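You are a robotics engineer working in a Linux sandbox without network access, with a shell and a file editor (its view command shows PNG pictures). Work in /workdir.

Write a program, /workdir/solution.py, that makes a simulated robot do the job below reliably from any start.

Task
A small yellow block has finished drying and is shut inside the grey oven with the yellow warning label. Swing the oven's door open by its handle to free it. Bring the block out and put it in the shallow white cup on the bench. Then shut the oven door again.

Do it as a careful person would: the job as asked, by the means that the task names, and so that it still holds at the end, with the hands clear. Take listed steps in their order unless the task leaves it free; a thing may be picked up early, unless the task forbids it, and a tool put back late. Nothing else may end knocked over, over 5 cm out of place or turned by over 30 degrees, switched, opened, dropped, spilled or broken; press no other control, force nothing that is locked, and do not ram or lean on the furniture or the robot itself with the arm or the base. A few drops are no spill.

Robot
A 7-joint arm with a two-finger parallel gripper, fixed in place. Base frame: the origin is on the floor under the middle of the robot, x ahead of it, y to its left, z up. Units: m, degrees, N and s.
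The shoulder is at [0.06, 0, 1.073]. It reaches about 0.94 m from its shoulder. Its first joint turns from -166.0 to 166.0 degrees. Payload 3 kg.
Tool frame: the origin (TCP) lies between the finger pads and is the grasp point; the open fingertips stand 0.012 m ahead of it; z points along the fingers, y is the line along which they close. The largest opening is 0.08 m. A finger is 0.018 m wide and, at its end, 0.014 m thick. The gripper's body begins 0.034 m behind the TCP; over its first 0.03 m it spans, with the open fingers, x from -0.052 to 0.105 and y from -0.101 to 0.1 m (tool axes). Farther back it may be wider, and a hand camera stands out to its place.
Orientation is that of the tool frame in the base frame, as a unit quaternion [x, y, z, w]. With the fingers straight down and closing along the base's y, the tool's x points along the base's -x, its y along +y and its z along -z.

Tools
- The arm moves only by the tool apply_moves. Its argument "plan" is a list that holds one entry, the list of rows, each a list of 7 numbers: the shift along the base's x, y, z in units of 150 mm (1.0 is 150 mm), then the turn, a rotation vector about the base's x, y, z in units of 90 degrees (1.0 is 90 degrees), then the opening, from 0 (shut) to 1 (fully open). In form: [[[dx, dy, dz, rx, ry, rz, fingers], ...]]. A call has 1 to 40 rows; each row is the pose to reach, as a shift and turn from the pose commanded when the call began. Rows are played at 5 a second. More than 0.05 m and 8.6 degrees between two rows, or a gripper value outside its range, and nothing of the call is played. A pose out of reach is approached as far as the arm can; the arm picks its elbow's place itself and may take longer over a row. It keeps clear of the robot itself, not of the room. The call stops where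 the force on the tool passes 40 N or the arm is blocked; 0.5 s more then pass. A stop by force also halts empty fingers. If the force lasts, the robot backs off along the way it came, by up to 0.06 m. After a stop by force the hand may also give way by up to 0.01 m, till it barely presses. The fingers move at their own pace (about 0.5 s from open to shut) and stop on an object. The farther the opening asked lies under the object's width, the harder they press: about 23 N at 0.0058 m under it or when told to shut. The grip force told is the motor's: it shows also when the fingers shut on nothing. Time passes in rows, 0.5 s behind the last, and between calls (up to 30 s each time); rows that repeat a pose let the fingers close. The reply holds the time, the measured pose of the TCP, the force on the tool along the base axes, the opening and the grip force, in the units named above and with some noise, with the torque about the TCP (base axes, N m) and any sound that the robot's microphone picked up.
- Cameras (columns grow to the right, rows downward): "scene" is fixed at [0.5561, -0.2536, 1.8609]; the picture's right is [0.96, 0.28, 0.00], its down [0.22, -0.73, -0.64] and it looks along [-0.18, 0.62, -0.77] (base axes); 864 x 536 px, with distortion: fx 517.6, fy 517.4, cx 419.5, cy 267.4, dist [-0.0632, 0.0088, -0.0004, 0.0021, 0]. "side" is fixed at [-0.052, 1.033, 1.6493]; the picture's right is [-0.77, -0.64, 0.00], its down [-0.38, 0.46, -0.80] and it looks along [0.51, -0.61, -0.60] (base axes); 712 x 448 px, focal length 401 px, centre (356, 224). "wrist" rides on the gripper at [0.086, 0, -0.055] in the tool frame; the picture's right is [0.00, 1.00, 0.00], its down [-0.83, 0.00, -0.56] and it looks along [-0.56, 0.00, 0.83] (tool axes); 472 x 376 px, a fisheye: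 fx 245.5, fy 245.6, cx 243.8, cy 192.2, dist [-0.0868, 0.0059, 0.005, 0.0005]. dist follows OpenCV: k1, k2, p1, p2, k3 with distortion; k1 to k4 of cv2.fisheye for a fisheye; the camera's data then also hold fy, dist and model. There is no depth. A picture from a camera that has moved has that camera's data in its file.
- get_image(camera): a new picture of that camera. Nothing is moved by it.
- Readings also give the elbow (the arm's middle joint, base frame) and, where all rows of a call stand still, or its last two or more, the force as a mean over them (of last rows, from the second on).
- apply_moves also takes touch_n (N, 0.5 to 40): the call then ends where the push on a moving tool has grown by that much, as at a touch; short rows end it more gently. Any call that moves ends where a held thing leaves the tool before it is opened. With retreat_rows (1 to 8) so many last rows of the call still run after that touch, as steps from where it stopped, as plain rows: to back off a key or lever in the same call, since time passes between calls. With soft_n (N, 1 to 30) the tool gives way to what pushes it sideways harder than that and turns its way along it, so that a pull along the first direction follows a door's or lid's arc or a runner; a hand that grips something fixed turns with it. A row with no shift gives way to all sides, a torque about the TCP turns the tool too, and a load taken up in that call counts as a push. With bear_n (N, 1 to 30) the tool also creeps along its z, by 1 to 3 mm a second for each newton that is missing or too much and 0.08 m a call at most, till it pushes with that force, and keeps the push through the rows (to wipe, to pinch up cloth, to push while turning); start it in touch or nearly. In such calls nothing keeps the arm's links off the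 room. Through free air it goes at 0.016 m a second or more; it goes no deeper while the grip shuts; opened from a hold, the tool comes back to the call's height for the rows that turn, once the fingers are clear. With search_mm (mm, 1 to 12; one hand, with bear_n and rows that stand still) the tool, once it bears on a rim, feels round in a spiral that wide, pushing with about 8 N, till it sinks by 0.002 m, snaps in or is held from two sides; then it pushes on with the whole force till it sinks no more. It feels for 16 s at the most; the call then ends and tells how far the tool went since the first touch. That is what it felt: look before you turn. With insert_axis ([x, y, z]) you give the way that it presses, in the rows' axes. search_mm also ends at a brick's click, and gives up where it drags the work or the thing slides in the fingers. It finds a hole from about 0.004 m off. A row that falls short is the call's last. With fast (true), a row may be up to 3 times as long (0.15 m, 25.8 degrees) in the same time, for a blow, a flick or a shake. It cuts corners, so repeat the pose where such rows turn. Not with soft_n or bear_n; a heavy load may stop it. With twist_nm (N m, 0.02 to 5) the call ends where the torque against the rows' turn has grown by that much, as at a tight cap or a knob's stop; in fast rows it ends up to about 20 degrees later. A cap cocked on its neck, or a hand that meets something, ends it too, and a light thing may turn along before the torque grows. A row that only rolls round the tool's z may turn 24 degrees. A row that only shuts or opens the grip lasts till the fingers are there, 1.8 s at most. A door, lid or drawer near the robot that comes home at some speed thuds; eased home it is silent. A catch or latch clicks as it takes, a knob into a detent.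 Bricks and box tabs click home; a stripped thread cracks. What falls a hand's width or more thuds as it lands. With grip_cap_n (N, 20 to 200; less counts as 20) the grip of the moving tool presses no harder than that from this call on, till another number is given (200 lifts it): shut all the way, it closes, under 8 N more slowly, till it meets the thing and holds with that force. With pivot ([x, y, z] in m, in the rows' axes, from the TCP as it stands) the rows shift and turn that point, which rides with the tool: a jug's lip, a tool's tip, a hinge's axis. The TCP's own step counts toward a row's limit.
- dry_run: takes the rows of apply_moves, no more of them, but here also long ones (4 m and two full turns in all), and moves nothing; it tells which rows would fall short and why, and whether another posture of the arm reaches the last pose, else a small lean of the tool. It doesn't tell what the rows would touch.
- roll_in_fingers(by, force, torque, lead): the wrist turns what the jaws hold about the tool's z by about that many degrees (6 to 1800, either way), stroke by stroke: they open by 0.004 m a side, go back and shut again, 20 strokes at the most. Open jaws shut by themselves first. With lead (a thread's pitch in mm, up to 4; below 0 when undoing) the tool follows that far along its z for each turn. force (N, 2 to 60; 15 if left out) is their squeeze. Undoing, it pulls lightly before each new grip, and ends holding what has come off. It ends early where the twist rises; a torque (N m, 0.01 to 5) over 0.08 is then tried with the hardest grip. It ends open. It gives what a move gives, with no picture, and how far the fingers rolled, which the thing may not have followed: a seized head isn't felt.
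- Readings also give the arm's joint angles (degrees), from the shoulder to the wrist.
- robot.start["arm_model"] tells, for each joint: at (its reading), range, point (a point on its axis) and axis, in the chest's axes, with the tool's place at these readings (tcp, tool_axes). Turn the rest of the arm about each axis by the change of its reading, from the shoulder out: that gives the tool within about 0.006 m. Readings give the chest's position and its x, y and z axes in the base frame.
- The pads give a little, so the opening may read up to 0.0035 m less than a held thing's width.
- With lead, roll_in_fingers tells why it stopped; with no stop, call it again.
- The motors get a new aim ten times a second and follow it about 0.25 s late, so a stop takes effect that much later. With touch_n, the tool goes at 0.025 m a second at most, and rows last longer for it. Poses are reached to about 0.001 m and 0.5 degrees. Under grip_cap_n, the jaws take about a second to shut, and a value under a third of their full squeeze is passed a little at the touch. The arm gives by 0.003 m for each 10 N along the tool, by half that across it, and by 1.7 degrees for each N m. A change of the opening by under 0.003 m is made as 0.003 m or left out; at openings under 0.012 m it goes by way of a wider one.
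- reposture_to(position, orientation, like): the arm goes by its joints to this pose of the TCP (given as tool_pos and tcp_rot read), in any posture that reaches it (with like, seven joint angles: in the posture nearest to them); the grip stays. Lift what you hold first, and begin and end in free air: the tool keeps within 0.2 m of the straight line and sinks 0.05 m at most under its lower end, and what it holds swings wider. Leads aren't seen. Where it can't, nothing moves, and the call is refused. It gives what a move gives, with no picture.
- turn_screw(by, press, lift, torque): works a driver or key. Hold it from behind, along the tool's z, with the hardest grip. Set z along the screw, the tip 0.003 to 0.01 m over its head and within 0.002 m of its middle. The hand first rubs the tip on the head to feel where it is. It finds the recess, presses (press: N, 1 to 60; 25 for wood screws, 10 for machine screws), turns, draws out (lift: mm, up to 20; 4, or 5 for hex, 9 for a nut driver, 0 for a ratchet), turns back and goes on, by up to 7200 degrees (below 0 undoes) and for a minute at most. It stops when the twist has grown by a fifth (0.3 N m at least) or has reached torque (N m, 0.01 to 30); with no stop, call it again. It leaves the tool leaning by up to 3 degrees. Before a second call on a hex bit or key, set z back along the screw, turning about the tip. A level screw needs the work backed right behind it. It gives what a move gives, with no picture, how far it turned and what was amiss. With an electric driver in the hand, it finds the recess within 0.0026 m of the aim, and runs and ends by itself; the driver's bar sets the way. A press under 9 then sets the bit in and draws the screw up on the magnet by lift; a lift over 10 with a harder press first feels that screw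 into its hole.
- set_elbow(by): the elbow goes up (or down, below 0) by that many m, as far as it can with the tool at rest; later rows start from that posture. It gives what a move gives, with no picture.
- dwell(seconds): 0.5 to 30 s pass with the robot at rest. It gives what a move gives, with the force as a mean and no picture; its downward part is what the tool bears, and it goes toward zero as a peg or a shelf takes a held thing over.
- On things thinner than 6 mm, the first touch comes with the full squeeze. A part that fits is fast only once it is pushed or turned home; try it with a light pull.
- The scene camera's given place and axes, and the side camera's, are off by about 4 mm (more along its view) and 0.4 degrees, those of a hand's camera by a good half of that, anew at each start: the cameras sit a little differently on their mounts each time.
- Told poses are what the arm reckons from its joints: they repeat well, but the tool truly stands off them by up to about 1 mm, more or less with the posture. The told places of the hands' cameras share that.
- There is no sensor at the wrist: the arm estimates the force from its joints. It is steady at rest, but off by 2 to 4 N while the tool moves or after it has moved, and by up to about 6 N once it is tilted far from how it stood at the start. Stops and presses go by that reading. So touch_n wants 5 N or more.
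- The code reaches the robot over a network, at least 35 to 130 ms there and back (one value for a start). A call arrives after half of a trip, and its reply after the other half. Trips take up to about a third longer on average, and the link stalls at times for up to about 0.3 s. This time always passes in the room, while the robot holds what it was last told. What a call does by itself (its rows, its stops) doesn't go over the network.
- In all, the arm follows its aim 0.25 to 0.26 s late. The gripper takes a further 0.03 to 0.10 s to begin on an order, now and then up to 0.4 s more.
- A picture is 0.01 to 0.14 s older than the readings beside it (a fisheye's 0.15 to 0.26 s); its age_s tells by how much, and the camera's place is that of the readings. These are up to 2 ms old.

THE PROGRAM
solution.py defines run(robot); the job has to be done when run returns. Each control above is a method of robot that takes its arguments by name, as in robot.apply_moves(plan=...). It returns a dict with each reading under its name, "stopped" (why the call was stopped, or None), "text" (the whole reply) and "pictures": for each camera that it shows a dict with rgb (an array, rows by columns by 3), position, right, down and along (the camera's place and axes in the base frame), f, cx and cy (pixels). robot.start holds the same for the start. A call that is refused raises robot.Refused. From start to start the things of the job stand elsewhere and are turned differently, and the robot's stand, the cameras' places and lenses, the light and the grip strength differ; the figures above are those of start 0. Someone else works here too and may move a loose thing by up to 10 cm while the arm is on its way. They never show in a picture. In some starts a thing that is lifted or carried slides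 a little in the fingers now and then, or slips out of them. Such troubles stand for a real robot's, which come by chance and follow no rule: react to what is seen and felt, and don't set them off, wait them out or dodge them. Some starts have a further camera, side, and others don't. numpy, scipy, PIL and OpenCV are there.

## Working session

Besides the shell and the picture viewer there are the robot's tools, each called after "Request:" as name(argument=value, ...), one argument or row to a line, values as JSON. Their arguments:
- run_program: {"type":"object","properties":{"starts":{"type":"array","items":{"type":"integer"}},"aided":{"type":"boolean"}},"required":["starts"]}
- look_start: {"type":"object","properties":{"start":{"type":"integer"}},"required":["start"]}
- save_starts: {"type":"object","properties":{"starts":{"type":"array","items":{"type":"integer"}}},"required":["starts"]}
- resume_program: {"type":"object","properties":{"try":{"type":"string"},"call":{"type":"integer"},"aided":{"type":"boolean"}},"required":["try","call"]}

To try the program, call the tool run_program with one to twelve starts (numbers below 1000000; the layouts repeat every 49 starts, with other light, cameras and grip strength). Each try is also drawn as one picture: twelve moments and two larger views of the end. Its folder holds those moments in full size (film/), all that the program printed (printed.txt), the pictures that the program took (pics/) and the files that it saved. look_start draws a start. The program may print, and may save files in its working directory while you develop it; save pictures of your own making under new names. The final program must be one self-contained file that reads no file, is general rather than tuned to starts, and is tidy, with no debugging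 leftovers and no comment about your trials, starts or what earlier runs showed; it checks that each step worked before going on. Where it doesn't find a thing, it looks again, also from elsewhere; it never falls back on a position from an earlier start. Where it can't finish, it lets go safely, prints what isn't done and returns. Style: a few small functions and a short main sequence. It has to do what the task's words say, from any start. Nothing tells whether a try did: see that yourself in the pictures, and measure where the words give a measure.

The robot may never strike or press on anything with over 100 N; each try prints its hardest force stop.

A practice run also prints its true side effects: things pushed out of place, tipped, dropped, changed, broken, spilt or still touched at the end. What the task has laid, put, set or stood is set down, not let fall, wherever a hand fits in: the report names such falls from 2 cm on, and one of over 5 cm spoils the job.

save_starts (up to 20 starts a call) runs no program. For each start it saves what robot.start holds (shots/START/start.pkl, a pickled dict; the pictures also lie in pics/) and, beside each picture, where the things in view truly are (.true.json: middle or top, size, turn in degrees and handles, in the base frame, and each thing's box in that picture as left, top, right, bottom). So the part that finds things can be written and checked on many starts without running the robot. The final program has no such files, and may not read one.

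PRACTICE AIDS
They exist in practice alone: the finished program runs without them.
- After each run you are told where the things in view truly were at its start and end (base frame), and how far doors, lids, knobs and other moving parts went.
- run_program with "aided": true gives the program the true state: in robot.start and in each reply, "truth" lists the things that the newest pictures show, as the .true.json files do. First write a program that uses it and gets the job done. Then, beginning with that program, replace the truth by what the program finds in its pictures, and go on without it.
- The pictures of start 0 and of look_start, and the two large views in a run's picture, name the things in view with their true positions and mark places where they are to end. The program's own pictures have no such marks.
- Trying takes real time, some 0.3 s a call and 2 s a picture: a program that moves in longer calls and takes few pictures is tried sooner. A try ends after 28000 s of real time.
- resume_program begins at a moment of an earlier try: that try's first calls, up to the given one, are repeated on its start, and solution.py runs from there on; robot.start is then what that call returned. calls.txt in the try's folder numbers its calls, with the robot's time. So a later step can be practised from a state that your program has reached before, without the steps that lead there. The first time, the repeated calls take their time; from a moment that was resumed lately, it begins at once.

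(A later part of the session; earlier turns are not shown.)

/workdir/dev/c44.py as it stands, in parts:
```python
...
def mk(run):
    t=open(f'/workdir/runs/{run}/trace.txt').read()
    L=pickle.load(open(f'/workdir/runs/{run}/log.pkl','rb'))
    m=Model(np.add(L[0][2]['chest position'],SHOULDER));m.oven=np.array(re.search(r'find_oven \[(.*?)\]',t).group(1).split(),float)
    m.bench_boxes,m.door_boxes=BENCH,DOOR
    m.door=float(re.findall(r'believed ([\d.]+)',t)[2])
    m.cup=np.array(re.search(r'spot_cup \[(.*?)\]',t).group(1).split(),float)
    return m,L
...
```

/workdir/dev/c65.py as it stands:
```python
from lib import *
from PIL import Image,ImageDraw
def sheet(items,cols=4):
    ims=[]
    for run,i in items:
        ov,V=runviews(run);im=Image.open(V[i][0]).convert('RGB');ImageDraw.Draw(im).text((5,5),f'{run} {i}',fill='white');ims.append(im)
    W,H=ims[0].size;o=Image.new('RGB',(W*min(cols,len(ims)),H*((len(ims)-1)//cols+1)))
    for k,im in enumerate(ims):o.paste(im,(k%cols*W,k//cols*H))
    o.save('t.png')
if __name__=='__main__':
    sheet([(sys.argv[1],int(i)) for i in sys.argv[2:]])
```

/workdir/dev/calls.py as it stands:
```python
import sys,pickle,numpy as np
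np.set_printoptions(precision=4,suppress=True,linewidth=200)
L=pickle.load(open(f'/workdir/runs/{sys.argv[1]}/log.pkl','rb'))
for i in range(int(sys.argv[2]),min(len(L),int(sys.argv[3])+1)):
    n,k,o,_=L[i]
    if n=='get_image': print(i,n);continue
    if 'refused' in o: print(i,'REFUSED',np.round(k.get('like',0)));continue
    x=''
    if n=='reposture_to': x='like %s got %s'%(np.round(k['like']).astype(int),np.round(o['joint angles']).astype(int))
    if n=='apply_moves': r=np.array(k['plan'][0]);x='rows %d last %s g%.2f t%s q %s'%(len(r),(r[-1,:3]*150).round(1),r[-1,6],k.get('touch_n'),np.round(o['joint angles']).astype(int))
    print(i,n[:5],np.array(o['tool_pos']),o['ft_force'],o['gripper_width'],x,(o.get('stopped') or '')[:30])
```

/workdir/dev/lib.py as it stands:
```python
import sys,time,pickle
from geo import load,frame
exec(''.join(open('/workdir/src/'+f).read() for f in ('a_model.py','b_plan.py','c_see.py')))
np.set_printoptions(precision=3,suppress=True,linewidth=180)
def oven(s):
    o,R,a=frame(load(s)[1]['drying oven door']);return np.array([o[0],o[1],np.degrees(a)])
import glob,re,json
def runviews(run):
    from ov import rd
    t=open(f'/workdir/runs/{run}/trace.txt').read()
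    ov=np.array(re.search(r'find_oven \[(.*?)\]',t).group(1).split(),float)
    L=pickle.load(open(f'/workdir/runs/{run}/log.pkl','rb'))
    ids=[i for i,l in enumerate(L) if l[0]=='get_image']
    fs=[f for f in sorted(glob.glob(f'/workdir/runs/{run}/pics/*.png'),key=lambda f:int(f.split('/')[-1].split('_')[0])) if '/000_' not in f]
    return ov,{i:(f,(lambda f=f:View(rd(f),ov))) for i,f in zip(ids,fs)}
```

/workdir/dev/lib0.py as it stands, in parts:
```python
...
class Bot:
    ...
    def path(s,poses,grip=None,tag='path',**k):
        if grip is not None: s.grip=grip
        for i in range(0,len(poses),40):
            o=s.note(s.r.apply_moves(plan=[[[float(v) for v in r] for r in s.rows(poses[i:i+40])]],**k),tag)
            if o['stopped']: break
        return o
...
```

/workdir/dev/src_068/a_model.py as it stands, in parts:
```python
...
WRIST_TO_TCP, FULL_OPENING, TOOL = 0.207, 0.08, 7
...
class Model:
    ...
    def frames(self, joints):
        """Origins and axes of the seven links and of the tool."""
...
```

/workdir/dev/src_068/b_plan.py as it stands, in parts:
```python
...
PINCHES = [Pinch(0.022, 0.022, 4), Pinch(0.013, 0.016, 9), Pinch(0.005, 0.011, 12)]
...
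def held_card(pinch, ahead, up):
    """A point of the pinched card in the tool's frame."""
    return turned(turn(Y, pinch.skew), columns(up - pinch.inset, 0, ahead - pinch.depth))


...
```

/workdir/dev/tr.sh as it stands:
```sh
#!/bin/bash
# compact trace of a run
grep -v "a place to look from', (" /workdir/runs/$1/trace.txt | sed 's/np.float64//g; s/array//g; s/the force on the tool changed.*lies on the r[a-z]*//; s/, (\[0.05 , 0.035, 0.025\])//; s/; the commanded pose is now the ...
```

```bash
cd /workdir/dev; python c65.py 069_start1089 190 208 222 226; cp t.png t1.png; python c65.py 069_start1030 169 462 478 506; python calls.py 069_start1030 478 502; python calls.py 069_start1089 208 222; ls ../runs/069_start1030 ../runs/069_start1030/film | head -40
```

```text
478 get_image
479 apply [0.6003 0.1405 0.9935] [-0.5, 0.1, -0.3] 0.0304 rows 3 last [0. 0. 0.] g0.38 tNone q [-26  17  42 111  -6  68  29] 
480 repos [0.5493 0.1389 0.9404] [-0.3, 0.5, 0.8] 0.0304 like [-11  17  34 118 -25  71  40] got [-13  17  36 118 -26  72  40] 
481 repos [0.5211 0.1309 0.9159] [-0.3, 1.6, -0.2] 0.0304 like [  3  17  27 125 -45  75  51] got [  1  17  28 124 -45  75  51] 
482 repos [0.4948 0.1147 0.8665] [0.3, 0.9, -0.3] 0.0304 like [ 17  22  18 133 -67  78  63] got [ 18  22  18 133 -66  78  63] 
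483 repos [0.4769 0.1184 0.8322] [0.2, 1.2, 1.1] 0.0304 like [ 31  26   9 142 -89  81  75] got [ 32  26   9 142 -89  81  75] 
484 repos [0.4855 0.1194 0.8172] [0.9, 1.9, 1.3] 0.0304 like [  42   32   -1  147 -109   85   88] got [  42   32   -1  146 -109   86   88] 
485 repos [0.4828 0.1375 0.8018] [1.7, 1.5, -0.2] 0.0304 like [  53   37  -11  152 -130   90  100] got [  52   37  -11  152 -130   90  100] 
486 apply [0.5419 0.1303 0.8021] [3.4, 1.6, 0.1] 0.0304 rows 4 last [59.5 -7.1  0.2] g0.38 t12 q [  48   38  -15  145 -137   86   98] 
487 apply [0.5419 0.1304 0.8021] [3.4, 1.7, 0.1] 0.0036 rows 3 last [0. 0. 0.] g0.00 tNone q [  48   38  -15  145 -137   86   98] 
488 apply [0.6427 0.1301 0.9323] [1.6, 1.3, -1.3] 0.0036 rows 15 last [100.4  -0.1 129.9] g0.00 tNone q [  45   21  -23  138 -147   67   85] 
489 repos [0.6823 0.0924 0.9633] [1.9, 2.3, -2.3] 0.0031 like [  24   22   -2  125 -114   70   68] got [  24   22   -2  126 -114   70   68] 
490 repos [0.6882 0.0781 0.982 ] [-0.1, 2.2, 0.1] 0.0031 like [  4  23  19 112 -81  72  50] got [  6  23  17 112 -80  72  50] 
491 repos [0.6847 0.1083 1.0302] [0.4, 1.2, 0.6] 0.0029 like [-17  24  40 100 -48  75  33] got [-18  25  42 100 -49  76  34] 
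492 repos [0.6902 0.1098 1.0166] [-0.1, -0.4, -1.4] 0.0029 like [-32  25  50 103 -32  62  10] got [-30  25  48 103 -30  62   9] 
493 repos [0.7097 0.0933 1.041 ] [2.0, 1.4, -1.3] 0.0029 like [-47  26  59 107 -15  48 -14] got [-46  26  58 107 -14  48 -15] 
494 repos [0.6844 0.108  0.9792] [0.2, 0.6, -0.6] 0.0029 like [-55  38  62 113  18  44 -33] got [-54  37  62 113  19  44 -34] 
495 repos [0.6741 0.1031 0.9526] [2.0, -0.4, -0.5] 0.0029 like [-63  49  66 119  51  39 -53] got [-63  49  66 119  51  39 -53] 
496 repos [0.6618 0.0848 0.9318] [1.5, 0.9, -0.2] 0.0029 like [-71  61  69 125  84  34 -72] got [-71  60  69 125  85  35 -72] 
497 apply [0.5616 0.0856 0.8625] [1.2, 0.3, -0.6] 0.0029 rows 12 last [-100.1    0.5  -69.8] g0.00 tNone q [-78  62  63 138  86  38 -86] 
498 apply [0.5618 0.0862 0.8016] [1.3, 0.4, -1.7] 0.0029 rows 8 last [  0.1  -0.3 -60. ] g0.00 tNone q [-73  69  55 133  82  40 -90] 
499 apply [0.5617 0.0856 0.8022] [0.6, 0.3, -1.5] 0.0299 rows 3 last [0. 0. 0.] g0.38 tNone q [-73  69  55 133  82  40 -90] 
500 apply [0.5282 0.0359 0.8022] [1.6, -0.7, -0.2] 0.0299 rows 6 last [-33.4 -49.8   0. ] g0.38 tNone q [-80  64  52 137  75  44 -86] 
501 apply [0.5283 0.036  0.8021] [1.7, -0.6, -0.1] 0.0798 rows 3 last [0. 0. 0.] g1.00 tNone q [-80  64  52 137  75  44 -86] 
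502 repos [0.4936 0.0179 0.8537] [0.6, -1.0, -2.3] 0.0798 like [-84  45  57 145  69  49 -74] got [-83  44  56 145  70  50 -74] 
208 get_image
209 apply [0.7443 0.3741 0.9659] [-1.5, 1.5, -0.7] 0.0692 rows 3 last [0. 0. 0.] g0.86 tNone q [30 48 -2 61  1 67 14] 
210 repos [0.743  0.3884 0.9566] [-0.9, 0.4, 0.3] 0.0692 like [32 47 -3 67  0 58 16] got [32 47 -3 67  0 58 16] 
211 repos [0.7525 0.3748 0.9641] [-1.4, 0.5, 0.1] 0.0692 like [31 44 -4 73  0 52 16] got [31 44 -3 73  0 52 16] 
212 repos [0.7519 0.3585 0.9336] [-1.7, 0.0, 0.2] 0.0692 like [32 43 -5 80 -1 44 17] got [32 43 -5 79 -2 44 18] 
213 apply [0.751  0.3607 0.8779] [-0.1, -0.7, 0.3] 0.0692 rows 4 last [ -0.3   0.9 -55.6] g0.86 t12 q [32 48 -4 80 -2 39 18] 
214 get_image
215 apply [0.7516 0.3594 0.8223] [-1.5, 1.3, 0.1] 0.0692 rows 4 last [  0.6  -1.3 -54.9] g0.86 t12 q [31 53 -4 79 -2 34 19] 
216 apply [0.7526 0.3607 0.8259] [-1.5, 0.9, 5.0] 0.0392 rows 3 last [0. 0. 0.] g0.00 tNone q [31 53 -4 79 -1 33 19] 
217 apply [0.751  0.3577 0.8301] [-0.5, 0.5, 2.2] 0.0392 rows 2 last [-1.  -1.3  7.1] g0.00 tNone q [31 52 -5 79 -2 35 19] 
218 apply [0.7513 0.3595 0.9328] [-0.7, 1.4, -0.5] 0.0392 rows 10 last [  0.6   1.7 102.9] g0.00 tNone q [32 43 -4 79 -2 44 18] 
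219 repos [0.7742 0.2282 0.8759] [-1.4, 1.0, -0.2] 0.0392 like [ 28  48 -10  76  -9  54  13] got [ 28  48 -10  76  -9  54  13] 
220 repos [0.7813 0.3433 0.9358] [-1.0, 0.7, -0.3] 0.0388 like [31 49 -7 68 -1 52 13] got [31 49 -7 68 -2 52 13] 
221 repos [0.7448 0.4248 0.918 ] [-0.6, 0.3, -0.8] 0.0388 like [33 53 -2 63 -1 55 15] got [34 53 -3 62  0 55 15] 
222 get_image
../runs/069_start1030:
calls.txt
film
film.png
log.pkl
pics
printed.txt
solution.py
trace.txt

../runs/069_start1030/film:
00_0s.png
01_38s.png
02_74s.png
03_142s.png
04_224s.png
05_318s.png
06_521s.png
07_714s.png
08_935s.png
09_1104s.png
10_1290s.png
11_1474s.pngTraceback (most recent call last):
  File "/workdir/dev/c65.py", line 11, in <module>
    sheet([(sys.argv[1],int(i)) for i in sys.argv[2:]])
    ~~~~~^^^^^^^^^^^^^^^^^^^^^^^^^^^^^^^^^^^^^^^^^^^^^^
  File "/workdir/dev/c65.py", line 6, in sheet
    ov,V=runviews(run);im=Image.open(V[i][0]).convert('RGB');ImageDraw.Draw(im).text((5,5),f'{run} {i}',fill='white');ims.append(im)
                                     ~^^^
KeyError: 169
```

View /workdir/dev/t1.png

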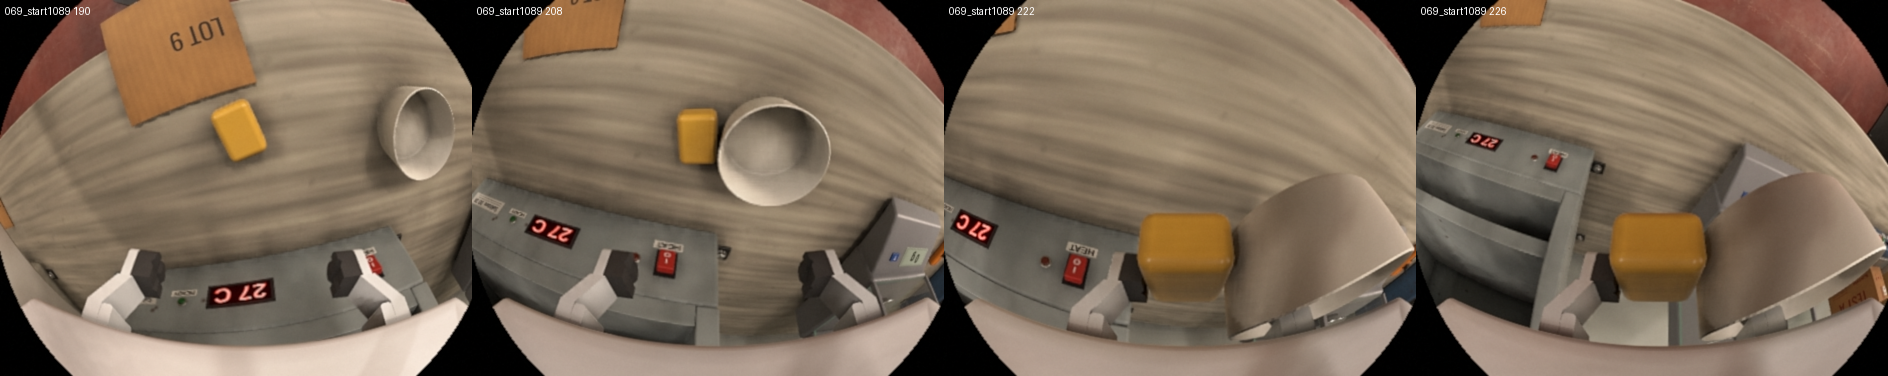

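```bash
cd /workdir/dev; ./tr.sh 069_start1030 200 | sed -n '1,400p' | grep -n "spot_card\|rake\|stroke\|spot_block" | head -30; sed -n '495,503p' ../runs/069_start1030/calls.txt | cut -c1-150; grep -h " take_block " ../runs/0[4-6]*/trace.txt | grep -o "0\.0[0-9]*)" | tr -d ')' | sort -n | uniq -c
```

```text
8:40 spot_block (([0.188, 0.061, 1.032]), 96) 0.1s
9:46 spot_block (([0.191, 0.063, 1.032]), 95) 0.1s
17:76 spot_card Card(x=(-0.17509874434151787), y=(-0.12321773376262175), yaw=(0.13660256552862649), quarters=np.int64(0)) 0.1s
21:89 spot_card Card(x=(-0.16964731001719485), y=(0.056445488322316946), yaw=(-0.06566691797478086), quarters=np.int64(0)) 0.0s
25:102 spot_card Card(x=(-0.16929491191463392), y=(0.2028755972137924), yaw=(0.13773273988430645), quarters=np.int64(0)) 0.1s
32:137 spot_card Card(x=(-0.2543087143285005), y=(0.1974038396773947), yaw=(0.48930940423263536), quarters=np.int64(0)) 0.0s
35:155 stroke TROUBLE the arm was stopped on its way: stopped in row 7: 's line, as far along as the tool got
37:167 rake TROUBLE the arm was stopped on its way: stopped in row 7: 's line, as far along as the tool got
38:175 spot_block (([0.189, 0.063, 1.032]), 96) 0.1s
43:179 spot_card Card(x=(-0.2266140978290877), y=(0.24907415730812507), yaw=(-40.41271038345437), quarters=np.int64(1)) 0.0s
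47:195 spot_card Card(x=(-0.22296652964954886), y=(0.20121805364645232), yaw=(-40.259035469539356), quarters=np.int64(1)) 0.0s
51:208 spot_card Card(x=(-0.2524448881293855), y=(0.19687497839498216), yaw=(-41.623388701031914), quarters=np.int64(1)) 0.0s
53:227 stroke ('Fmax 5', 0.0036) 2.6s
55:236 rake ('Fmax 11', 0.0296) 36.3s
56:241 spot_block (([0.064, 0.167, 1.032]), 95) 0.1s
62:264 spot_block (([-0.096,  0.292,  0.812]), 117) 0.1s
67:279 spot_block (([-0.097,  0.29 ,  0.812]), 119) 0.1s
72:294 spot_block (([-0.101,  0.289,  0.812]), 133) 0.1s
77:309 spot_block (([-0.11 ,  0.281,  0.812]), 122) 0.1s
84:333 spot_block (([-0.06 ,  0.513,  0.817]), 0) 0.0s
89:362 spot_card Card(x=(-0.24929195337580867), y=(0.19941964177843993), yaw=(-37.87620268522202), quarters=np.int64(1)) 0.0s
93:375 spot_card Card(x=(-0.17764615466440797), y=(0.1998814573738648), yaw=(-38.07654559297753), quarters=np.int64(1)) 0.0s
97:388 spot_card Card(x=(-0.2524847730777201), y=(0.19406080647824542), yaw=(-38.54058675803007), quarters=np.int64(1)) 0.1s
103:410 spot_card None 0.0s
104:414 spot_card None 0.0s
105:418 spot_card Card(x=(-0.15241446812005624), y=(-0.10247738455847347), yaw=(-37.56656433486937), quarters=None) 0.0s
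106:422 spot_card Card(x=(-0.15351729671377223), y=(-0.10088006461625533), yaw=(-37.89993573606641), quarters=None) 0.0s
110:435 spot_card Card(x=(-0.17562562822649874), y=(-0.10435569227816284), yaw=(-37.49319383610403), quarters=None) 0.1s
114:449 spot_card Card(x=(-0.17736787407118026), y=(0.07191636331990425), yaw=(-40.20184163718607), quarters=None) 0.1s
118:462 spot_card Card(x=(-0.179587545020331), y=(0.19978061897702434), yaw=(-40.98971101268437), quarters=None) 0.0s
495 1072.6 s reposture_to
496 1074.1 s reposture_to
497 1077.1 s apply_moves
498 1079.3 s apply_moves
499 1080.7 s apply_moves
500 1082.5 s apply_moves
501 1084.3 s apply_moves
502 1087.3 s reposture_to
503 1088.7 s reposture_to
      2 0.0244
      1 0.0246
      2 0.034
      2 0.0341
      7 0.0342
     41 0.0343
     34 0.0344
     16 0.0345
     32 0.0346
     15 0.0347
     10 0.0348
      1 0.0349
      1 0.035
      1 0.0352
      1 0.0354
      1 0.0361
      1 0.0392
      1 0.0486
      1 0.0492
      3 0.0493
      4 0.0494
     13 0.0495
     10 0.0496
      6 0.0497
      3 0.0498
      2 0.0511
```

View /workdir/runs/069_start1030/film.png

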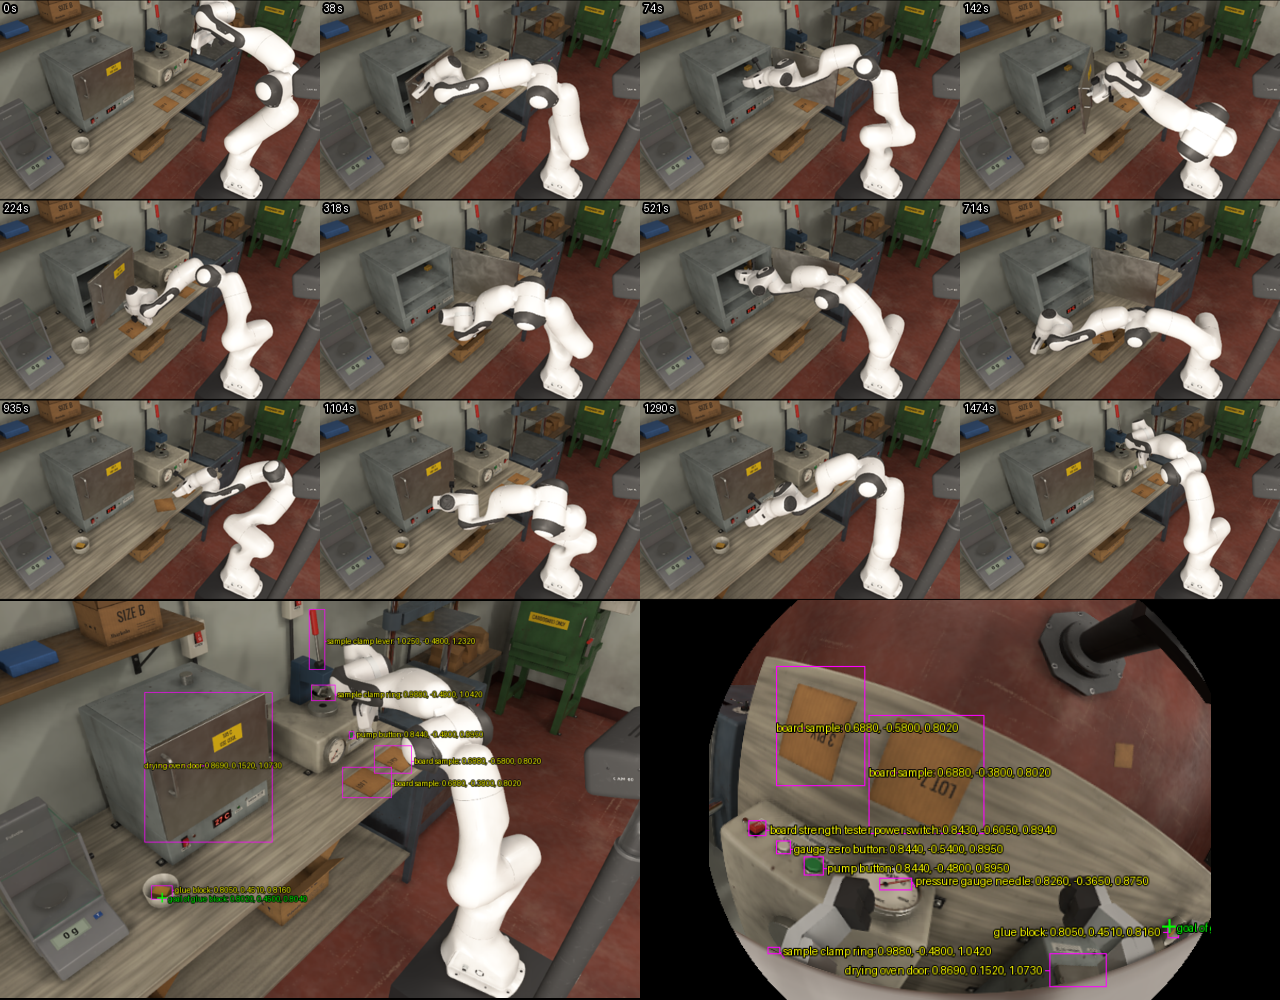

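```bash
cd /workdir/dev; python calls.py 069_start1030 137 168;  ./tr.sh 069_start1030 220 | sed -n '30,56p'; python calls.py 069_start1030 208 237
```

```text
137 get_image
138 apply [0.599  0.1423 0.9934] [0.3, 0.0, 0.2] 0.0302 rows 3 last [0. 0. 0.] g0.38 tNone q [ 77  35 -73 109  34  78 -14] 
139 repos [0.5393 0.0985 0.9447] [-1.2, 0.0, -1.0] 0.0302 like [ 75  34 -62 114   7  80   5] got [ 74  33 -60 114   5  80   7] 
140 repos [0.5143 0.0674 0.935 ] [-1.6, 1.6, -0.2] 0.0302 like [ 73  33 -52 119 -20  82  25] got [ 71  32 -50 118 -22  83  26] 
141 repos [0.4791 0.086  0.893 ] [-0.4, 0.5, 0.2] 0.0302 like [ 76  35 -38 130 -49  81  46] got [ 74  35 -37 130 -50  82  46] 
142 repos [0.4421 0.1431 0.8382] [0.5, 1.0, -0.9] 0.0302 like [ 79  37 -24 142 -78  80  66] got [ 77  37 -23 142 -78  81  66] 
143 repos [0.4898 0.1569 0.831 ] [1.8, 0.5, -1.2] 0.0302 like [  74   39  -25  144 -105   81   86] got [  73   39  -24  144 -106   82   85] 
144 repos [0.5061 0.1784 0.8017] [1.8, 1.0, -0.2] 0.0302 like [  70   42  -26  147 -132   81  105] got [  70   42  -26  147 -132   81  105] 
145 apply [0.5663 0.1799 0.8024] [-0.2, 0.8, -1.5] 0.0302 rows 4 last [60.   1.2  0.3] g0.38 t12 q [  65   44  -29  139 -138   76  104] 
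146 apply [0.5662 0.1797 0.8024] [-0.1, 0.2, -1.1] 0.0036 rows 3 last [0. 0. 0.] g0.00 tNone q [  66   44  -29  139 -138   76  104] 
147 apply [0.666  0.1797 0.9316] [1.7, -1.3, -1.3] 0.0036 rows 15 last [ 99.9  -0.1 129.6] g0.00 tNone q [  62   29  -39  131 -150   60   94] 
148 repos [0.6737 0.1874 0.942 ] [1.8, -0.2, -1.3] 0.0036 like [  57   25  -34  127 -145   49   75] got [  54   24  -31  128 -144   49   74] 
149 repos [0.6785 0.2038 0.9649] [2.5, -0.3, -1.0] 0.0036 like [  51   20  -29  124 -139   38   55] got [  52   20  -31  124 -139   37   56] 
150 repos [0.6801 0.1872 0.9303] [2.6, 0.2, -1.6] 0.0036 like [  48   24  -27  122 -132   37   30] got [  46   24  -25  122 -133   37   30] 
151 repos [0.6795 0.1738 0.8978] [0.9, 3.7, 6.4] 0.0044 like [  45   28  -25  121 -126   36    6] got [  47   28  -27  121 -127   35    8] 
152 repos [0.7209 0.174  0.9941] [1.1, -0.4, -1.4] 0.0036 like [  45   23  -25  116 -115   43  -14] got [  44   22  -24  116 -115   43  -14] 
153 repos [0.7403 0.1616 1.0916] [0.7, 0.0, -1.7] 0.0036 like [  46   18  -25  112 -104   51  -34] got [  45   18  -25  112 -104   51  -34] 
154 apply [0.7992 0.1649 1.0858] [-4.2, 1.1, 0.2] 0.0036 rows 37 last [ 222.8 -107.5  -17.1] g0.00 t15 q [ 41  28 -24  99 -99  46 -39] stopped in row 7: the force on
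155 apply [0.7415 0.1619 1.0906] [1.2, 1.3, -2.8] 0.0036 rows 3 last [-58.8  -3.1   5.4] g0.00 tNone q [  45   18  -24  112 -104   51  -34] 
156 repos [0.7158 0.162  0.9896] [1.4, 0.4, 0.3] 0.0036 like [  46   23  -25  117 -110   46  -15] got [  43   22  -22  117 -111   47  -15] 
157 repos [0.6742 0.1488 0.8974] [0.1, -0.6, 7.7] 0.0036 like [  47   28  -26  122 -116   41    5] got [  46   28  -25  123 -116   43    6] 
158 repos [0.6794 0.1501 0.9306] [1.6, -0.2, -1.3] 0.0036 like [  50   24  -31  124 -125   39   27] got [  48   23  -29  124 -125   39   26] 
159 repos [0.6793 0.1478 0.964 ] [1.8, 0.1, -1.6] 0.0036 like [  53   20  -36  126 -134   36   50] got [  51   19  -33  126 -134   37   48] 
160 repos [0.675  0.1568 0.9443] [1.6, -0.6, -1.7] 0.0036 like [  58   24  -38  128 -142   48   72] got [  55   24  -35  129 -142   49   70] 
161 repos [0.6659 0.1798 0.9322] [1.4, -0.3, -1.4] 0.0036 like [  62   29  -39  131 -150   60   94] got [  59   28  -36  132 -151   60   93] 
162 apply [0.5665 0.1793 0.8623] [1.9, 1.0, -0.6] 0.0036 rows 13 last [-99.8  -0.2 -70.2] g0.00 tNone q [  62   31  -31  146 -151   77  100] 
163 apply [0.5655 0.1795 0.8022] [1.6, 1.1, -1.2] 0.0036 rows 8 last [ -0.4   0.3 -59.8] g0.00 tNone q [  61   43  -26  141 -147   81  105] 
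164 apply [0.5751 0.18   0.8022] [1.2, 1.2, -0.4] 0.0036 rows 10 last [20. -0.  0.] g0.00 t6 q [  60   43  -27  140 -148   80  105] stopped in row 7: the force on
165 apply [0.5736 0.18   0.8021] [1.4, 1.0, -0.8] 0.0036 rows 1 last [-2.  0.  0.] g0.00 tNone q [  60   43  -26  140 -148   80  105] 
166 apply [0.5736 0.18   0.8021] [1.5, 1.1, -0.9] 0.0296 rows 3 last [0. 0. 0.] g0.38 tNone q [  60   43  -26  140 -148   80  105] 
167 apply [0.5133 0.1729 0.8029] [1.9, 1.2, -1.2] 0.0296 rows 6 last [-59.6  -6.8   0.1] g0.38 tNone q [  63   40  -23  149 -143   86  106] 
168 apply [0.5134 0.1727 0.8028] [1.7, 1.1, -1.2] 0.0796 rows 3 last [0. 0. 0.] g1.00 tNone q [  63   40  -23  149 -143   86  106] 
  STOP 130 apply_moves 5 stopped in row 5:  [-0.2, 1.3, 1.2] 0.0601
132 slide ('Fmax 2', 0.0601) 1.8s
137 spot_card Card(x=(-0.2543087143285005), y=(0.1974038396773947), yaw=(0.48930940423263536), quarters=np.int64(0)) 0.0s
137 plan ('take the card', ((1.4), [-0.844], [70, 42, -26, 147, -132, 81, 105])) 0.9s
  STOP 154 apply_moves 15 stopped in row 7:  [-4.2, 1.1, 0.2] 0.0036
155 stroke TROUBLE the arm was stopped on its way: stopped in row 7: 's line, as far along as the tool got
  STOP 164 apply_moves 6 stopped in row 7:  [1.2, 1.2, -0.4] 0.0036
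167 rake TROUBLE the arm was stopped on its way: stopped in row 7: 's line, as far along as the tool got
175 spot_block (([0.189, 0.063, 1.032]), 96) 0.1s
175 plan ('draw the block forward', None) 3.3s
175 plan ('draw the block forward', ((1.6), [-30.058, 81.8, 8.004, 0.004, 0.018, -0.051, 1.0, 0.072, 0.02], [20, 16, 3, 113, -109, 57, -36])) 6.0s
175 plan ('draw the block forward', ((1.4), [-28.966, 76.694, 8.824, 0.004, 0.037, -0.051, 1.0, 0.06, 0.02], [23, 15, 0, 113, -104, 52, -38])) 5.4s
175 plan ('draw the block forward', ((1.3), [-29.672, 73.228, 8.562, 0.004, 0.03, -0.045, 1.0, 0.06, 0.02], [34, 15, -11, 113, -97, 48, -41])) 5.4s
179 spot_card Card(x=(-0.2266140978290877), y=(0.24907415730812507), yaw=(-40.41271038345437), quarters=np.int64(1)) 0.0s
179 plan ('slide a thing along the bench', ((1.4), [9.116, 0.0, 0.0, -0.338], [-4, 25, 22, 117, -1, 37, -74])) 1.1s
  STOP 188 apply_moves 5 stopped in row 5:  [0.3, -0.7, 0.3] 0.0595
190 slide ('Fmax 8', 0.0595) 1.6s
195 spot_card Card(x=(-0.22296652964954886), y=(0.20121805364645232), yaw=(-40.259035469539356), quarters=np.int64(1)) 0.0s
195 plan ('slide a thing along the bench', ((2.1), [18.706, 0.0, 0.0, 0.194], [-15, 22, 26, 126, -41, 19, 45])) 1.1s
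  STOP 201 apply_moves 5 stopped in row 5:  [0.4, -1.3, 1.6] 0.0595
203 slide ('Fmax 2', 0.0595) 1.7s
208 spot_card Card(x=(-0.2524448881293855), y=(0.19687497839498216), yaw=(-41.623388701031914), quarters=np.int64(1)) 0.0s
208 plan ('take the card', ((1.1), [0.851], [30, 43, 16, 130, -98, 100, -100])) 0.8s
227 stroke ('Fmax 5', 0.0036) 2.6s
  STOP 233 apply_moves 6 stopped in row 3:  [0.0, 0.7, -0.2] 0.0036
236 rake ('Fmax 11', 0.0296) 36.3s
241 spot_block (([0.064, 0.167, 1.032]), 95) 0.1s
208 get_image
209 apply [0.5998 0.1424 0.9937] [-0.1, -0.6, 1.1] 0.0296 rows 3 last [0. 0. 0.] g0.38 tNone q [-19  16  35 111  -4  68  25] 
210 repos [0.558  0.1523 0.9522] [-0.3, -0.1, -0.1] 0.0296 like [-12  18  34 115 -18  73   4] got [-11  18  33 114 -18  73   3] 
211 repos [0.5281 0.1544 0.9236] [1.1, 1.1, -0.7] 0.0296 like [ -5  20  33 118 -33  77 -18] got [ -6  20  35 117 -33  78 -18] 
212 repos [0.4684 0.2041 0.8872] [0.5, 0.1, -0.9] 0.0296 like [  8  24  34 123 -49  85 -38] got [ 10  24  33 123 -49  84 -38] 
213 repos [0.417  0.2569 0.8657] [-0.2, 0.5, -1.4] 0.0296 like [ 21  29  36 128 -65  92 -57] got [ 21  29  36 128 -66  92 -57] 
214 repos [0.4656 0.2106 0.8307] [-0.2, 2.0, -0.9] 0.0296 like [ 26  36  26 129 -82  96 -78] got [ 27  36  25 129 -81  95 -79] 
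215 repos [0.5055 0.1722 0.8022] [1.1, 0.3, -1.0] 0.0296 like [  30   43   16  130  -98  100 -100] got [  30   43   16  130  -98  100 -100] 
216 apply [0.5508 0.1341 0.8018] [2.0, 0.8, -1.0] 0.0296 rows 4 last [ 45.1 -39.3  -0.2] g0.38 t12 q [  27   43   12  129 -104   95 -101] 
217 apply [0.5508 0.1341 0.8018] [1.9, 0.9, -0.9] 0.0036 rows 3 last [0. 0. 0.] g0.00 tNone q [  27   43   11  129 -104   95 -101] 
218 apply [0.6507 0.1323 0.9312] [-0.2, 1.0, -0.6] 0.0036 rows 16 last [ 99.8  -1.2 130.2] g0.00 tNone q [  23   29    8  124 -109   85 -117] 
219 repos [0.651  0.2293 0.9534] [1.9, 1.7, -0.7] 0.0036 like [  22   21   11  120  -95   58 -101] got [  22   21   11  120  -95   58 -102] 
220 repos [0.6629 0.1703 0.9172] [3.0, 0.4, -1.9] 0.0036 like [ 19  25  10 120 -98  61 -79] got [ 20  25   8 120 -98  61 -79] 
221 repos [0.6686 0.1113 0.8834] [-0.3, 1.4, -1.1] 0.0036 like [  16   29    8  120 -102   65  -56] got [  16   29    8  120 -101   65  -56] 
222 repos [0.7404 0.1615 1.0917] [1.3, 0.5, -1.2] 0.0036 like [  20   16    3  113 -109   57  -36] got [  20   16    3  112 -109   57  -36] 
223 apply [0.9607 0.0536 1.0764] [0.6, 1.7, 4.2] 0.0036 rows 37 last [ 220.4 -107.2  -17.2] g0.00 t15 q [   7   54    0   57 -105   38  -53] 
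224 apply [0.8367 0.1603 1.0649] [1.4, -0.3, 3.4] 0.0036 rows 25 last [-123.7  107.3   -9.9] g0.00 tNone q [  17   33    2   91 -109   53  -40] 
225 apply [0.8367 0.1614 1.079 ] [2.0, 1.2, 0.7] 0.0036 rows 2 last [ 0.   0.  15.6] g0.00 tNone q [  17   32    3   91 -107   52  -42] 
226 apply [0.8376 0.1604 1.0812] [1.0, 1.2, -0.7] 0.0036 rows 1 last [ 0.3 -0.5  1.5] g0.00 tNone q [  17   32    2   91 -108   52  -42] 
227 apply [0.7393 0.1614 1.0914] [1.3, 0.1, -1.6] 0.0036 rows 5 last [-97.3   0.5  10. ] g0.00 tNone q [  20   16    3  113 -108   57  -36] 
228 repos [0.6638 0.1681 0.8877] [1.0, -0.1, 0.6] 0.0036 like [  24   28    4  120 -104   61  -54] got [  24   28    4  120 -104   61  -54] 
229 repos [0.667  0.2101 0.9446] [1.7, 0.9, -1.7] 0.0036 like [ 21  28  14 115 -97  73 -83] got [ 21  28  14 115 -97  73 -82] 
230 repos [0.6511 0.1323 0.9319] [1.9, 2.7, -0.9] 0.0036 like [  23   29    8  124 -109   85 -117] got [  25   29    6  124 -108   84 -117] 
231 apply [0.5507 0.1336 0.8616] [0.8, 1.8, -0.9] 0.0036 rows 13 last [-100.5    0.6  -69.9] g0.00 tNone q [  28   34   11  131  -96   94 -107] 
232 apply [0.5513 0.1325 0.807 ] [-3.2, -0.4, 10.9] 0.0036 rows 8 last [ -0.1  -0.7 -59.1] g0.00 tNone q [  29   42   10  126  -98   94 -100] 
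233 apply [0.5536 0.1323 0.8063] [0.0, 0.7, -0.2] 0.0036 rows 10 last [20. -0.  0.] g0.00 t6 q [  29   42    9  126  -98   93 -100] stopped in row 3: the force on
234 apply [0.5509 0.1323 0.8064] [0.4, 0.5, -1.4] 0.0036 rows 1 last [-2.  0.  0.] g0.00 tNone q [  29   42    9  127  -98   94 -100] 
235 apply [0.5509 0.1324 0.8064] [0.3, 0.4, -1.4] 0.0296 rows 3 last [0. 0. 0.] g0.38 tNone q [  29   42    9  127  -98   94 -100] 
236 apply [0.5098 0.1758 0.8075] [1.4, 0.9, 0.0] 0.0296 rows 6 last [-41.2  43.6   1.2] g0.38 tNone q [ 33  42  13 127 -92  98 -99] 
237 apply [0.5099 0.1757 0.8075] [1.3, 0.9, 0.0] 0.0801 rows 3 last [0. 0. 0.] g1.00 tNone q [ 33  42  13 127 -92  98 -99] 
```

```bash
cd /workdir/dev; cat c44.py | head -40; cat lib.py | head -40
```

```text
import lib,sys
from lib import *
def mk(run):
    t=open(f'/workdir/runs/{run}/trace.txt').read()
    L=pickle.load(open(f'/workdir/runs/{run}/log.pkl','rb'))
    m=Model(np.add(L[0][2]['chest position'],SHOULDER));m.oven=np.array(re.search(r'find_oven \[(.*?)\]',t).group(1).split(),float)
    m.bench_boxes,m.door_boxes=BENCH,DOOR
    m.door=float(re.findall(r'believed ([\d.]+)',t)[2])
    m.cup=np.array(re.search(r'spot_cup \[(.*?)\]',t).group(1).split(),float)
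    return m,L
if __name__=='__main__':
  for run,i,end in [('041_start333',79,[-9,76,68,39,-79,87,89]),('041_start334',106,[5,43,7,76,-14,57,61]),('041_start334',126,[1,42,12,76,-19,58,64]),('035_start274',175,[-35,66,37,45,-26,67,-36]),('041_start338',89,[33,23,0,111,15,40,-61])]:
    m,L=mk(run);m.balls=cover(SIGNS*[.025,.0175,.0125]+[0,0,.008])
    q=np.array(L[i][2]['joint angles'])
    for k in range(3):
        c=plan_transfer(m,q,np.array(end,float),.035);tr=through(c,[20]*3);p=m.frames(tr)[0][:,TOOL]
        print(run,'zmax %.2f xmin %.2f'%(p[:,2].max(),p[:,0].min()),'room %.3f'%m.clearance(m.ball_places(tr,.035),m.door).min(),'ends',p[[0,-1],2])
import sys,time,pickle
from geo import load,frame
exec(''.join(open('/workdir/src/'+f).read() for f in ('a_model.py','b_plan.py','c_see.py')))
np.set_printoptions(precision=3,suppress=True,linewidth=180)
def oven(s):
    o,R,a=frame(load(s)[1]['drying oven door']);return np.array([o[0],o[1],np.degrees(a)])
import glob,re,json
def runviews(run):
    from ov import rd
    t=open(f'/workdir/runs/{run}/trace.txt').read()
    ov=np.array(re.search(r'find_oven \[(.*?)\]',t).group(1).split(),float)
    L=pickle.load(open(f'/workdir/runs/{run}/log.pkl','rb'))
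    ids=[i for i,l in enumerate(L) if l[0]=='get_image']
    fs=[f for f in sorted(glob.glob(f'/workdir/runs/{run}/pics/*.png'),key=lambda f:int(f.split('/')[-1].split('_')[0])) if '/000_' not in f]
    return ov,{i:(f,(lambda f=f:View(rd(f),ov))) for i,f in zip(ids,fs)}
```

```bash
cd /workdir/dev; cat > c70.py <<'E'
from c44 import *
# lowest card point over the bench at each reposture with a card in the fingers, and the force read
import os
for d in sorted(glob.glob('/workdir/runs/06[89]_*')):
    run=os.path.basename(d)
    try: m,L=mk(run)
    except Exception as e: continue
    out=[]
    for i,(n,k,o,_) in enumerate(L):
        if n=='reposture_to' and 'gripper_width' in o and 0.002<o['gripper_width']<0.006:
            pl,ax=m.frames(np.array(o['joint angles']))
            zs=[min((pl[TOOL]+ax[TOOL]@held_card(p._replace(skew=p.skew-4),a,u))[2] for a in (0,.13) for u in (0,.13))-0.8 for p in (PINCHES[0],PINCHES[2])]
            if min(zs)<0.03 or o['ft_force'][2]>4: out.append('%d z %.3f/%.3f F%.0f'%(i,*zs,o['ft_force'][2]))
    print(run,out)
E
python c70.py
```

```text
068_start375 []
068_start380 ['161 z 0.024/0.044 F-1']
068_start393 []
068_start397 []
068_start403 ['213 z 0.023/0.045 F4']
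068_start404 []
069_start1030 ['151 z 0.038/0.055 F6', '157 z 0.042/0.060 F8', '221 z 0.029/0.048 F-1', '401 z 0.042/0.015 F-1', '402 z 0.038/0.016 F-1']
069_start1034 []
069_start1040 ['147 z 0.021/0.038 F2']
069_start1041 []
069_start1048 []
069_start1054 []
069_start1058 []
069_start1061 ['166 z 0.025/0.033 F1']
069_start1066 []
069_start1079 []
069_start1083 ['156 z 0.024/0.031 F-0']
069_start1089 ['147 z 0.119/0.123 F4', '150 z 0.029/0.044 F4']
```

```bash
cd /workdir/dev; grep -H " rake \| relay_card " ../runs/06[89]*/trace.txt | sed 's/.*runs\///; s/trace.txt://' | cut -c1-90; python calls.py 069_start1089 155 167
```

```text
068_start375/164 rake TROUBLE the arm was stopped on its way: the held thing left the tool
068_start375/375 relay_card ('Fmax 8', 0.0296) 33.0s
068_start380/170 rake ('Fmax 3', 0.0304) 56.0s
068_start393/171 rake ('Fmax 6', 0.0296) 57.2s
068_start397/175 rake ('Fmax 3', 0.0305) 55.7s
068_start403/150 rake TROUBLE the arm was stopped on its way: the held thing left the tool
068_start403/231 rake ('Fmax 5', 0.0297) 46.5s
068_start403/376 relay_card ('Fmax 4', 0.0297) 19.1s
068_start404/175 rake ('Fmax 9', 0.0297) 57.3s
069_start1030/167 rake TROUBLE the arm was stopped on its way: stopped in row 7: the force
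069_start1030/236 rake ('Fmax 11', 0.0296) 36.3s
069_start1030/405 relay_card TROUBLE the arm was stopped on its way: the held thing left t
069_start1030/500 relay_card ('Fmax 4', 0.0299) 24.8s
069_start1034/166 rake ('Fmax 5', 0.0304) 57.7s
069_start1040/165 rake ('Fmax 3', 0.0295) 60.9s
069_start1041/167 rake ('Fmax 4', 0.0305) 59.1s
069_start1048/168 rake ('Fmax 4', 0.0303) 56.9s
069_start1054/177 rake ('Fmax 3', 0.0305) 59.8s
069_start1058/154 rake TROUBLE the arm was stopped on its way: the held thing left the too
069_start1058/210 rake ('Fmax 3', 0.0297) 31.0s
069_start1058/356 relay_card ('Fmax 3', 0.0297) 14.3s
069_start1061/175 rake ('Fmax 3', 0.0302) 58.6s
069_start1066/173 rake ('Fmax 6', 0.0295) 57.9s
069_start1079/163 rake ('Fmax 5', 0.0295) 60.0s
069_start1083/164 rake ('Fmax 2', 0.0304) 57.8s
069_start1089/166 rake ('Fmax 39', 0.0304) 60.9s
155 apply [0.8223 0.2351 1.0804] [-2.2, 4.8, 3.8] 0.0036 rows 1 last [0.9 0.1 1.2] g0.00 tNone q [   7   30   12   92 -148   28  -45] 
156 apply [0.7264 0.2361 1.0914] [-1.7, 4.2, 4.1] 0.0036 rows 5 last [-95.8   0.5  10.5] g0.00 tNone q [   9   14   13  114 -147   34  -40] 
157 repos [0.7123 0.2684 0.9722] [-2.3, 3.7, 3.8] 0.0036 like [  32   24   -9  110 -153   26  -43] got [  31   24   -8  110 -153   26  -43] 
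158 repos [0.6921 0.2854 0.9051] [-2.8, 2.8, 2.1] 0.0036 like [  55   35  -32  107 -158   19  -45] got [  53   34  -30  107 -157   19  -48] 
159 repos [0.6749 0.1276 0.9564] [-3.0, 4.7, 2.7] 0.0036 like [  78   36  -65  122 -161   20  -56] got [  76   34  -63  122 -160   21  -58] 
160 repos [0.6635 0.1488 0.9327] [-2.6, 3.2, 3.4] 0.0036 like [  92   62  -70  130 -148   43  -52] got [  92   61  -69  130 -148   43  -53] 
161 apply [0.5636 0.1482 0.8611] [-2.7, 3.8, 4.6] 0.0036 rows 13 last [-99.8  -0.8 -70.7] g0.00 tNone q [ 103   66  -62  141 -125   44  -58] 
162 apply [0.5635 0.1479 0.8033] [-3.0, 4.1, 3.5] 0.0036 rows 8 last [  0.1  -0.2 -58.6] g0.00 tNone q [  98   71  -54  136 -121   47  -57] 
163 apply [0.5746 0.1481 0.8027] [-33.7, 11.8, 16.1] 0.0036 rows 10 last [20. -0.  0.] g0.00 t6 q [  97   71  -54  134 -122   47  -57] stopped in row 8: the force on
164 apply [0.5724 0.148  0.8029] [-2.6, 5.3, 3.1] 0.0036 rows 1 last [-2.  0.  0.] g0.00 tNone q [  97   71  -54  135 -122   47  -57] 
165 apply [0.5724 0.1481 0.8028] [-2.5, 5.2, 3.2] 0.0304 rows 3 last [0. 0. 0.] g0.38 tNone q [  97   71  -54  135 -122   47  -57] 
166 apply [0.5132 0.1532 0.8033] [-2.8, 4.2, 5.3] 0.0304 rows 7 last [-59.7   5.8   0.2] g0.38 tNone q [ 105   67  -52  143 -116   49  -59] 
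167 apply [0.5133 0.1532 0.8033] [-2.8, 4.1, 5.3] 0.08 rows 3 last [0. 0. 0.] g1.00 tNone q [ 105   67  -52  143 -116   49  -59] 
```

```bash
cd /workdir/dev; cp -r ../src src_069; cat ed.py; cat c63.py | head -30; for r in 068_start375 068_start403 069_start1058; do echo $r; ./tr.sh $r 200 | grep "spot_card\|relay\|rake" | cut -c1-130 | sed 's/\(\.[0-9]\{3\}\)[0-9]*/\1/g'; done
```

```text
def edit(f,*pairs):
    f='/workdir/src/'+f;s=open(f).read()
    for a,b in pairs:
        assert a in s,(f,a)
        s=s.replace(a,b)
    open(f,'w').write(s)
def swap(f,start,end,new):
    f='/workdir/src/'+f;s=open(f).read();a=s.index(start);b=s.index(end,a+1) if end else len(s)
    open(f,'w').write(s[:a]+new+s[b:])
import lib
from lib import *
from multiprocessing import Pool
def mk(s):
    st,tr=load(s);m=Model(np.add(st['chest position'],SHOULDER));m.oven=oven(s);m.bench_boxes,m.door_boxes=BENCH,DOOR
    m.cup=m.from_base(np.array(tr['glue cup']['top']));m.cup[Z]=CUP_RIM_Z;m.door=104.;return m
q0=np.array([0,-10,0,100,0,90,0.])
def job(a):
    s,y=a;m=mk(s)
    f=lambda t:(lambda r:'%4.1f %s'%(r.cost,r.joints.round().astype(int)) if r else '   -')(plan(m,t,q0,rounds=12,tries=1))
    out='%d y %.2f '%(s,y)
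    for sd in (1,-1): out+=' | '+f(pinch_task(m,(OVERHANG_X,y,0),PINCHES[1]._replace(skew=5),(sd,sd)))
    top=np.array([-0.174,y,0.804]);way=np.array([OVERHANG_X+0.174,0,0])
    out+=' | xpush '+f(slide_task(m,PUSH,top,top+[0.08,0,0],top+way+[0.065,0,0]))[:4]
    m.door=15.
    for y0,y1 in ((-0.12,0.03),(0.03,y),(y,0.03),(0.03,-0.12)):
        top=np.array([-0.174,y0,0.804]);way=np.array([0,y1-y0,0]);u=unit(way)
        out+=' '+f(slide_task(m,PUSH,top,top-0.08*u,top+way-0.065*u))[:4]
    return out
if __name__=='__main__':
  with Pool(2) as p:
    for l in p.map(job,[(s,y) for s in (1,11,12,25,29,41,16) for y in (0.14,0.18,0.22)]): print(l)
068_start375
74 spot_card Card(x=(-0.173), y=(-0.120), yaw=(0.134), quarters=np.int64(0)) 0.1s
87 spot_card Card(x=(-0.171), y=(0.059), yaw=(0.073), quarters=np.int64(0)) 0.0s
100 spot_card Card(x=(-0.168), y=(0.199), yaw=(0.205), quarters=np.int64(0)) 0.0s
135 spot_card Card(x=(-0.253), y=(0.199), yaw=(0.144), quarters=np.int64(0)) 0.0s
164 rake TROUBLE the arm was stopped on its way: the held thing left the tool
297 spot_card None 0.0s
301 spot_card Card(x=(-0.084), y=(0.248), yaw=(28.254), quarters=np.int64(0)) 0.1s
305 spot_card Card(x=(-0.083), y=(0.244), yaw=(28.354), quarters=np.int64(0)) 0.1s
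318 spot_card Card(x=(-0.137), y=(0.244), yaw=(28.733), quarters=np.int64(0)) 0.0s
331 spot_card Card(x=(-0.172), y=(0.252), yaw=(30.338), quarters=np.int64(0)) 0.0s
344 spot_card Card(x=(-0.180), y=(0.200), yaw=(32.667), quarters=np.int64(0)) 0.1s
357 spot_card Card(x=(-0.251), y=(0.205), yaw=(35.149), quarters=np.int64(0)) 0.0s
375 relay_card ('Fmax 8', 0.029) 33.0s
380 spot_card Card(x=(-0.250), y=(0.204), yaw=(0.099), quarters=np.int64(0)) 0.1s
393 spot_card Card(x=(-0.173), y=(0.203), yaw=(-0.124), quarters=np.int64(0)) 0.1s
406 spot_card Card(x=(-0.171), y=(0.021), yaw=(0.023), quarters=np.int64(0)) 0.1s
419 spot_card Card(x=(-0.170), y=(-0.121), yaw=(0.046), quarters=np.int64(0)) 0.0s
423 spot_card Card(x=(-0.170), y=(-0.121), yaw=(-0.068), quarters=np.int64(0)) 0.0s
068_start403
71 spot_card Card(x=(-0.173), y=(-0.123), yaw=(-0.114), quarters=np.int64(0)) 0.1s
84 spot_card Card(x=(-0.167), y=(0.055), yaw=(-0.179), quarters=np.int64(0)) 0.0s
97 spot_card Card(x=(-0.165), y=(0.203), yaw=(-0.128), quarters=np.int64(0)) 0.0s
134 spot_card Card(x=(-0.253), y=(0.197), yaw=(-0.433), quarters=np.int64(0)) 0.0s
150 rake TROUBLE the arm was stopped on its way: the held thing left the tool
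159 spot_card None 0.1s
163 spot_card None 0.1s
167 spot_card Card(x=(-0.129), y=(0.285), yaw=(3.951), quarters=np.int64(3)) 0.0s
171 spot_card Card(x=(-0.130), y=(0.286), yaw=(4.085), quarters=np.int64(3)) 0.1s
186 spot_card Card(x=(-0.128), y=(0.197), yaw=(0.061), quarters=np.int64(3)) 0.0s
199 spot_card Card(x=(-0.254), y=(0.197), yaw=(-0.229), quarters=np.int64(3)) 0.0s
231 rake ('Fmax 5', 0.029) 46.5s
328 spot_card Card(x=(-0.251), y=(0.192), yaw=(-5.069), quarters=np.int64(3)) 0.0s
341 spot_card Card(x=(-0.171), y=(0.197), yaw=(0.112), quarters=np.int64(3)) 0.1s
354 spot_card Card(x=(-0.252), y=(0.198), yaw=(-0.180), quarters=np.int64(3)) 0.1s
376 relay_card ('Fmax 4', 0.029) 19.1s
381 spot_card Card(x=(-0.258), y=(0.201), yaw=(-0.060), quarters=np.int64(0)) 0.0s
394 spot_card Card(x=(-0.172), y=(0.195), yaw=(-0.505), quarters=np.int64(0)) 0.1s
407 spot_card Card(x=(-0.171), y=(0.013), yaw=(-0.099), quarters=np.int64(0)) 0.1s
420 spot_card Card(x=(-0.172), y=(-0.121), yaw=(-0.242), quarters=np.int64(0)) 0.1s
424 spot_card Card(x=(-0.171), y=(-0.121), yaw=(-0.120), quarters=np.int64(0)) 0.1s
069_start1058
74 spot_card Card(x=(-0.175), y=(-0.121), yaw=(-0.161), quarters=np.int64(0)) 0.1s
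87 spot_card Card(x=(-0.171), y=(0.058), yaw=(-0.229), quarters=np.int64(0)) 0.1s
100 spot_card Card(x=(-0.169), y=(0.199), yaw=(-0.216), quarters=np.int64(0)) 0.1s
138 spot_card Card(x=(-0.252), y=(0.201), yaw=(-0.163), quarters=np.int64(0)) 0.0s
154 rake TROUBLE the arm was stopped on its way: the held thing left the tool
165 spot_card Card(x=(-0.201), y=(0.213), yaw=(-2.488), quarters=np.int64(3)) 0.0s
178 spot_card Card(x=(-0.253), y=(0.212), yaw=(-0.036), quarters=np.int64(3)) 0.0s
210 rake ('Fmax 3', 0.029) 31.0s
311 spot_card Card(x=(-0.248), y=(0.213), yaw=(3.400), quarters=np.int64(3)) 0.0s
324 spot_card Card(x=(-0.175), y=(0.211), yaw=(0.029), quarters=np.int64(3)) 0.0s
337 spot_card Card(x=(-0.253), y=(0.211), yaw=(0.080), quarters=np.int64(3)) 0.0s
356 relay_card ('Fmax 3', 0.029) 14.3s
361 spot_card Card(x=(-0.253), y=(0.211), yaw=(-0.271), quarters=np.int64(0)) 0.0s
377 spot_card Card(x=(-0.175), y=(0.211), yaw=(-0.214), quarters=np.int64(0)) 0.0s
390 spot_card Card(x=(-0.171), y=(0.030), yaw=(-0.181), quarters=np.int64(0)) 0.0s
403 spot_card Card(x=(-0.171), y=(-0.122), yaw=(-0.133), quarters=np.int64(0)) 0.0s
407 spot_card Card(x=(-0.171), y=(-0.121), yaw=(0.056), quarters=np.int64(0)) 0.0s
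```

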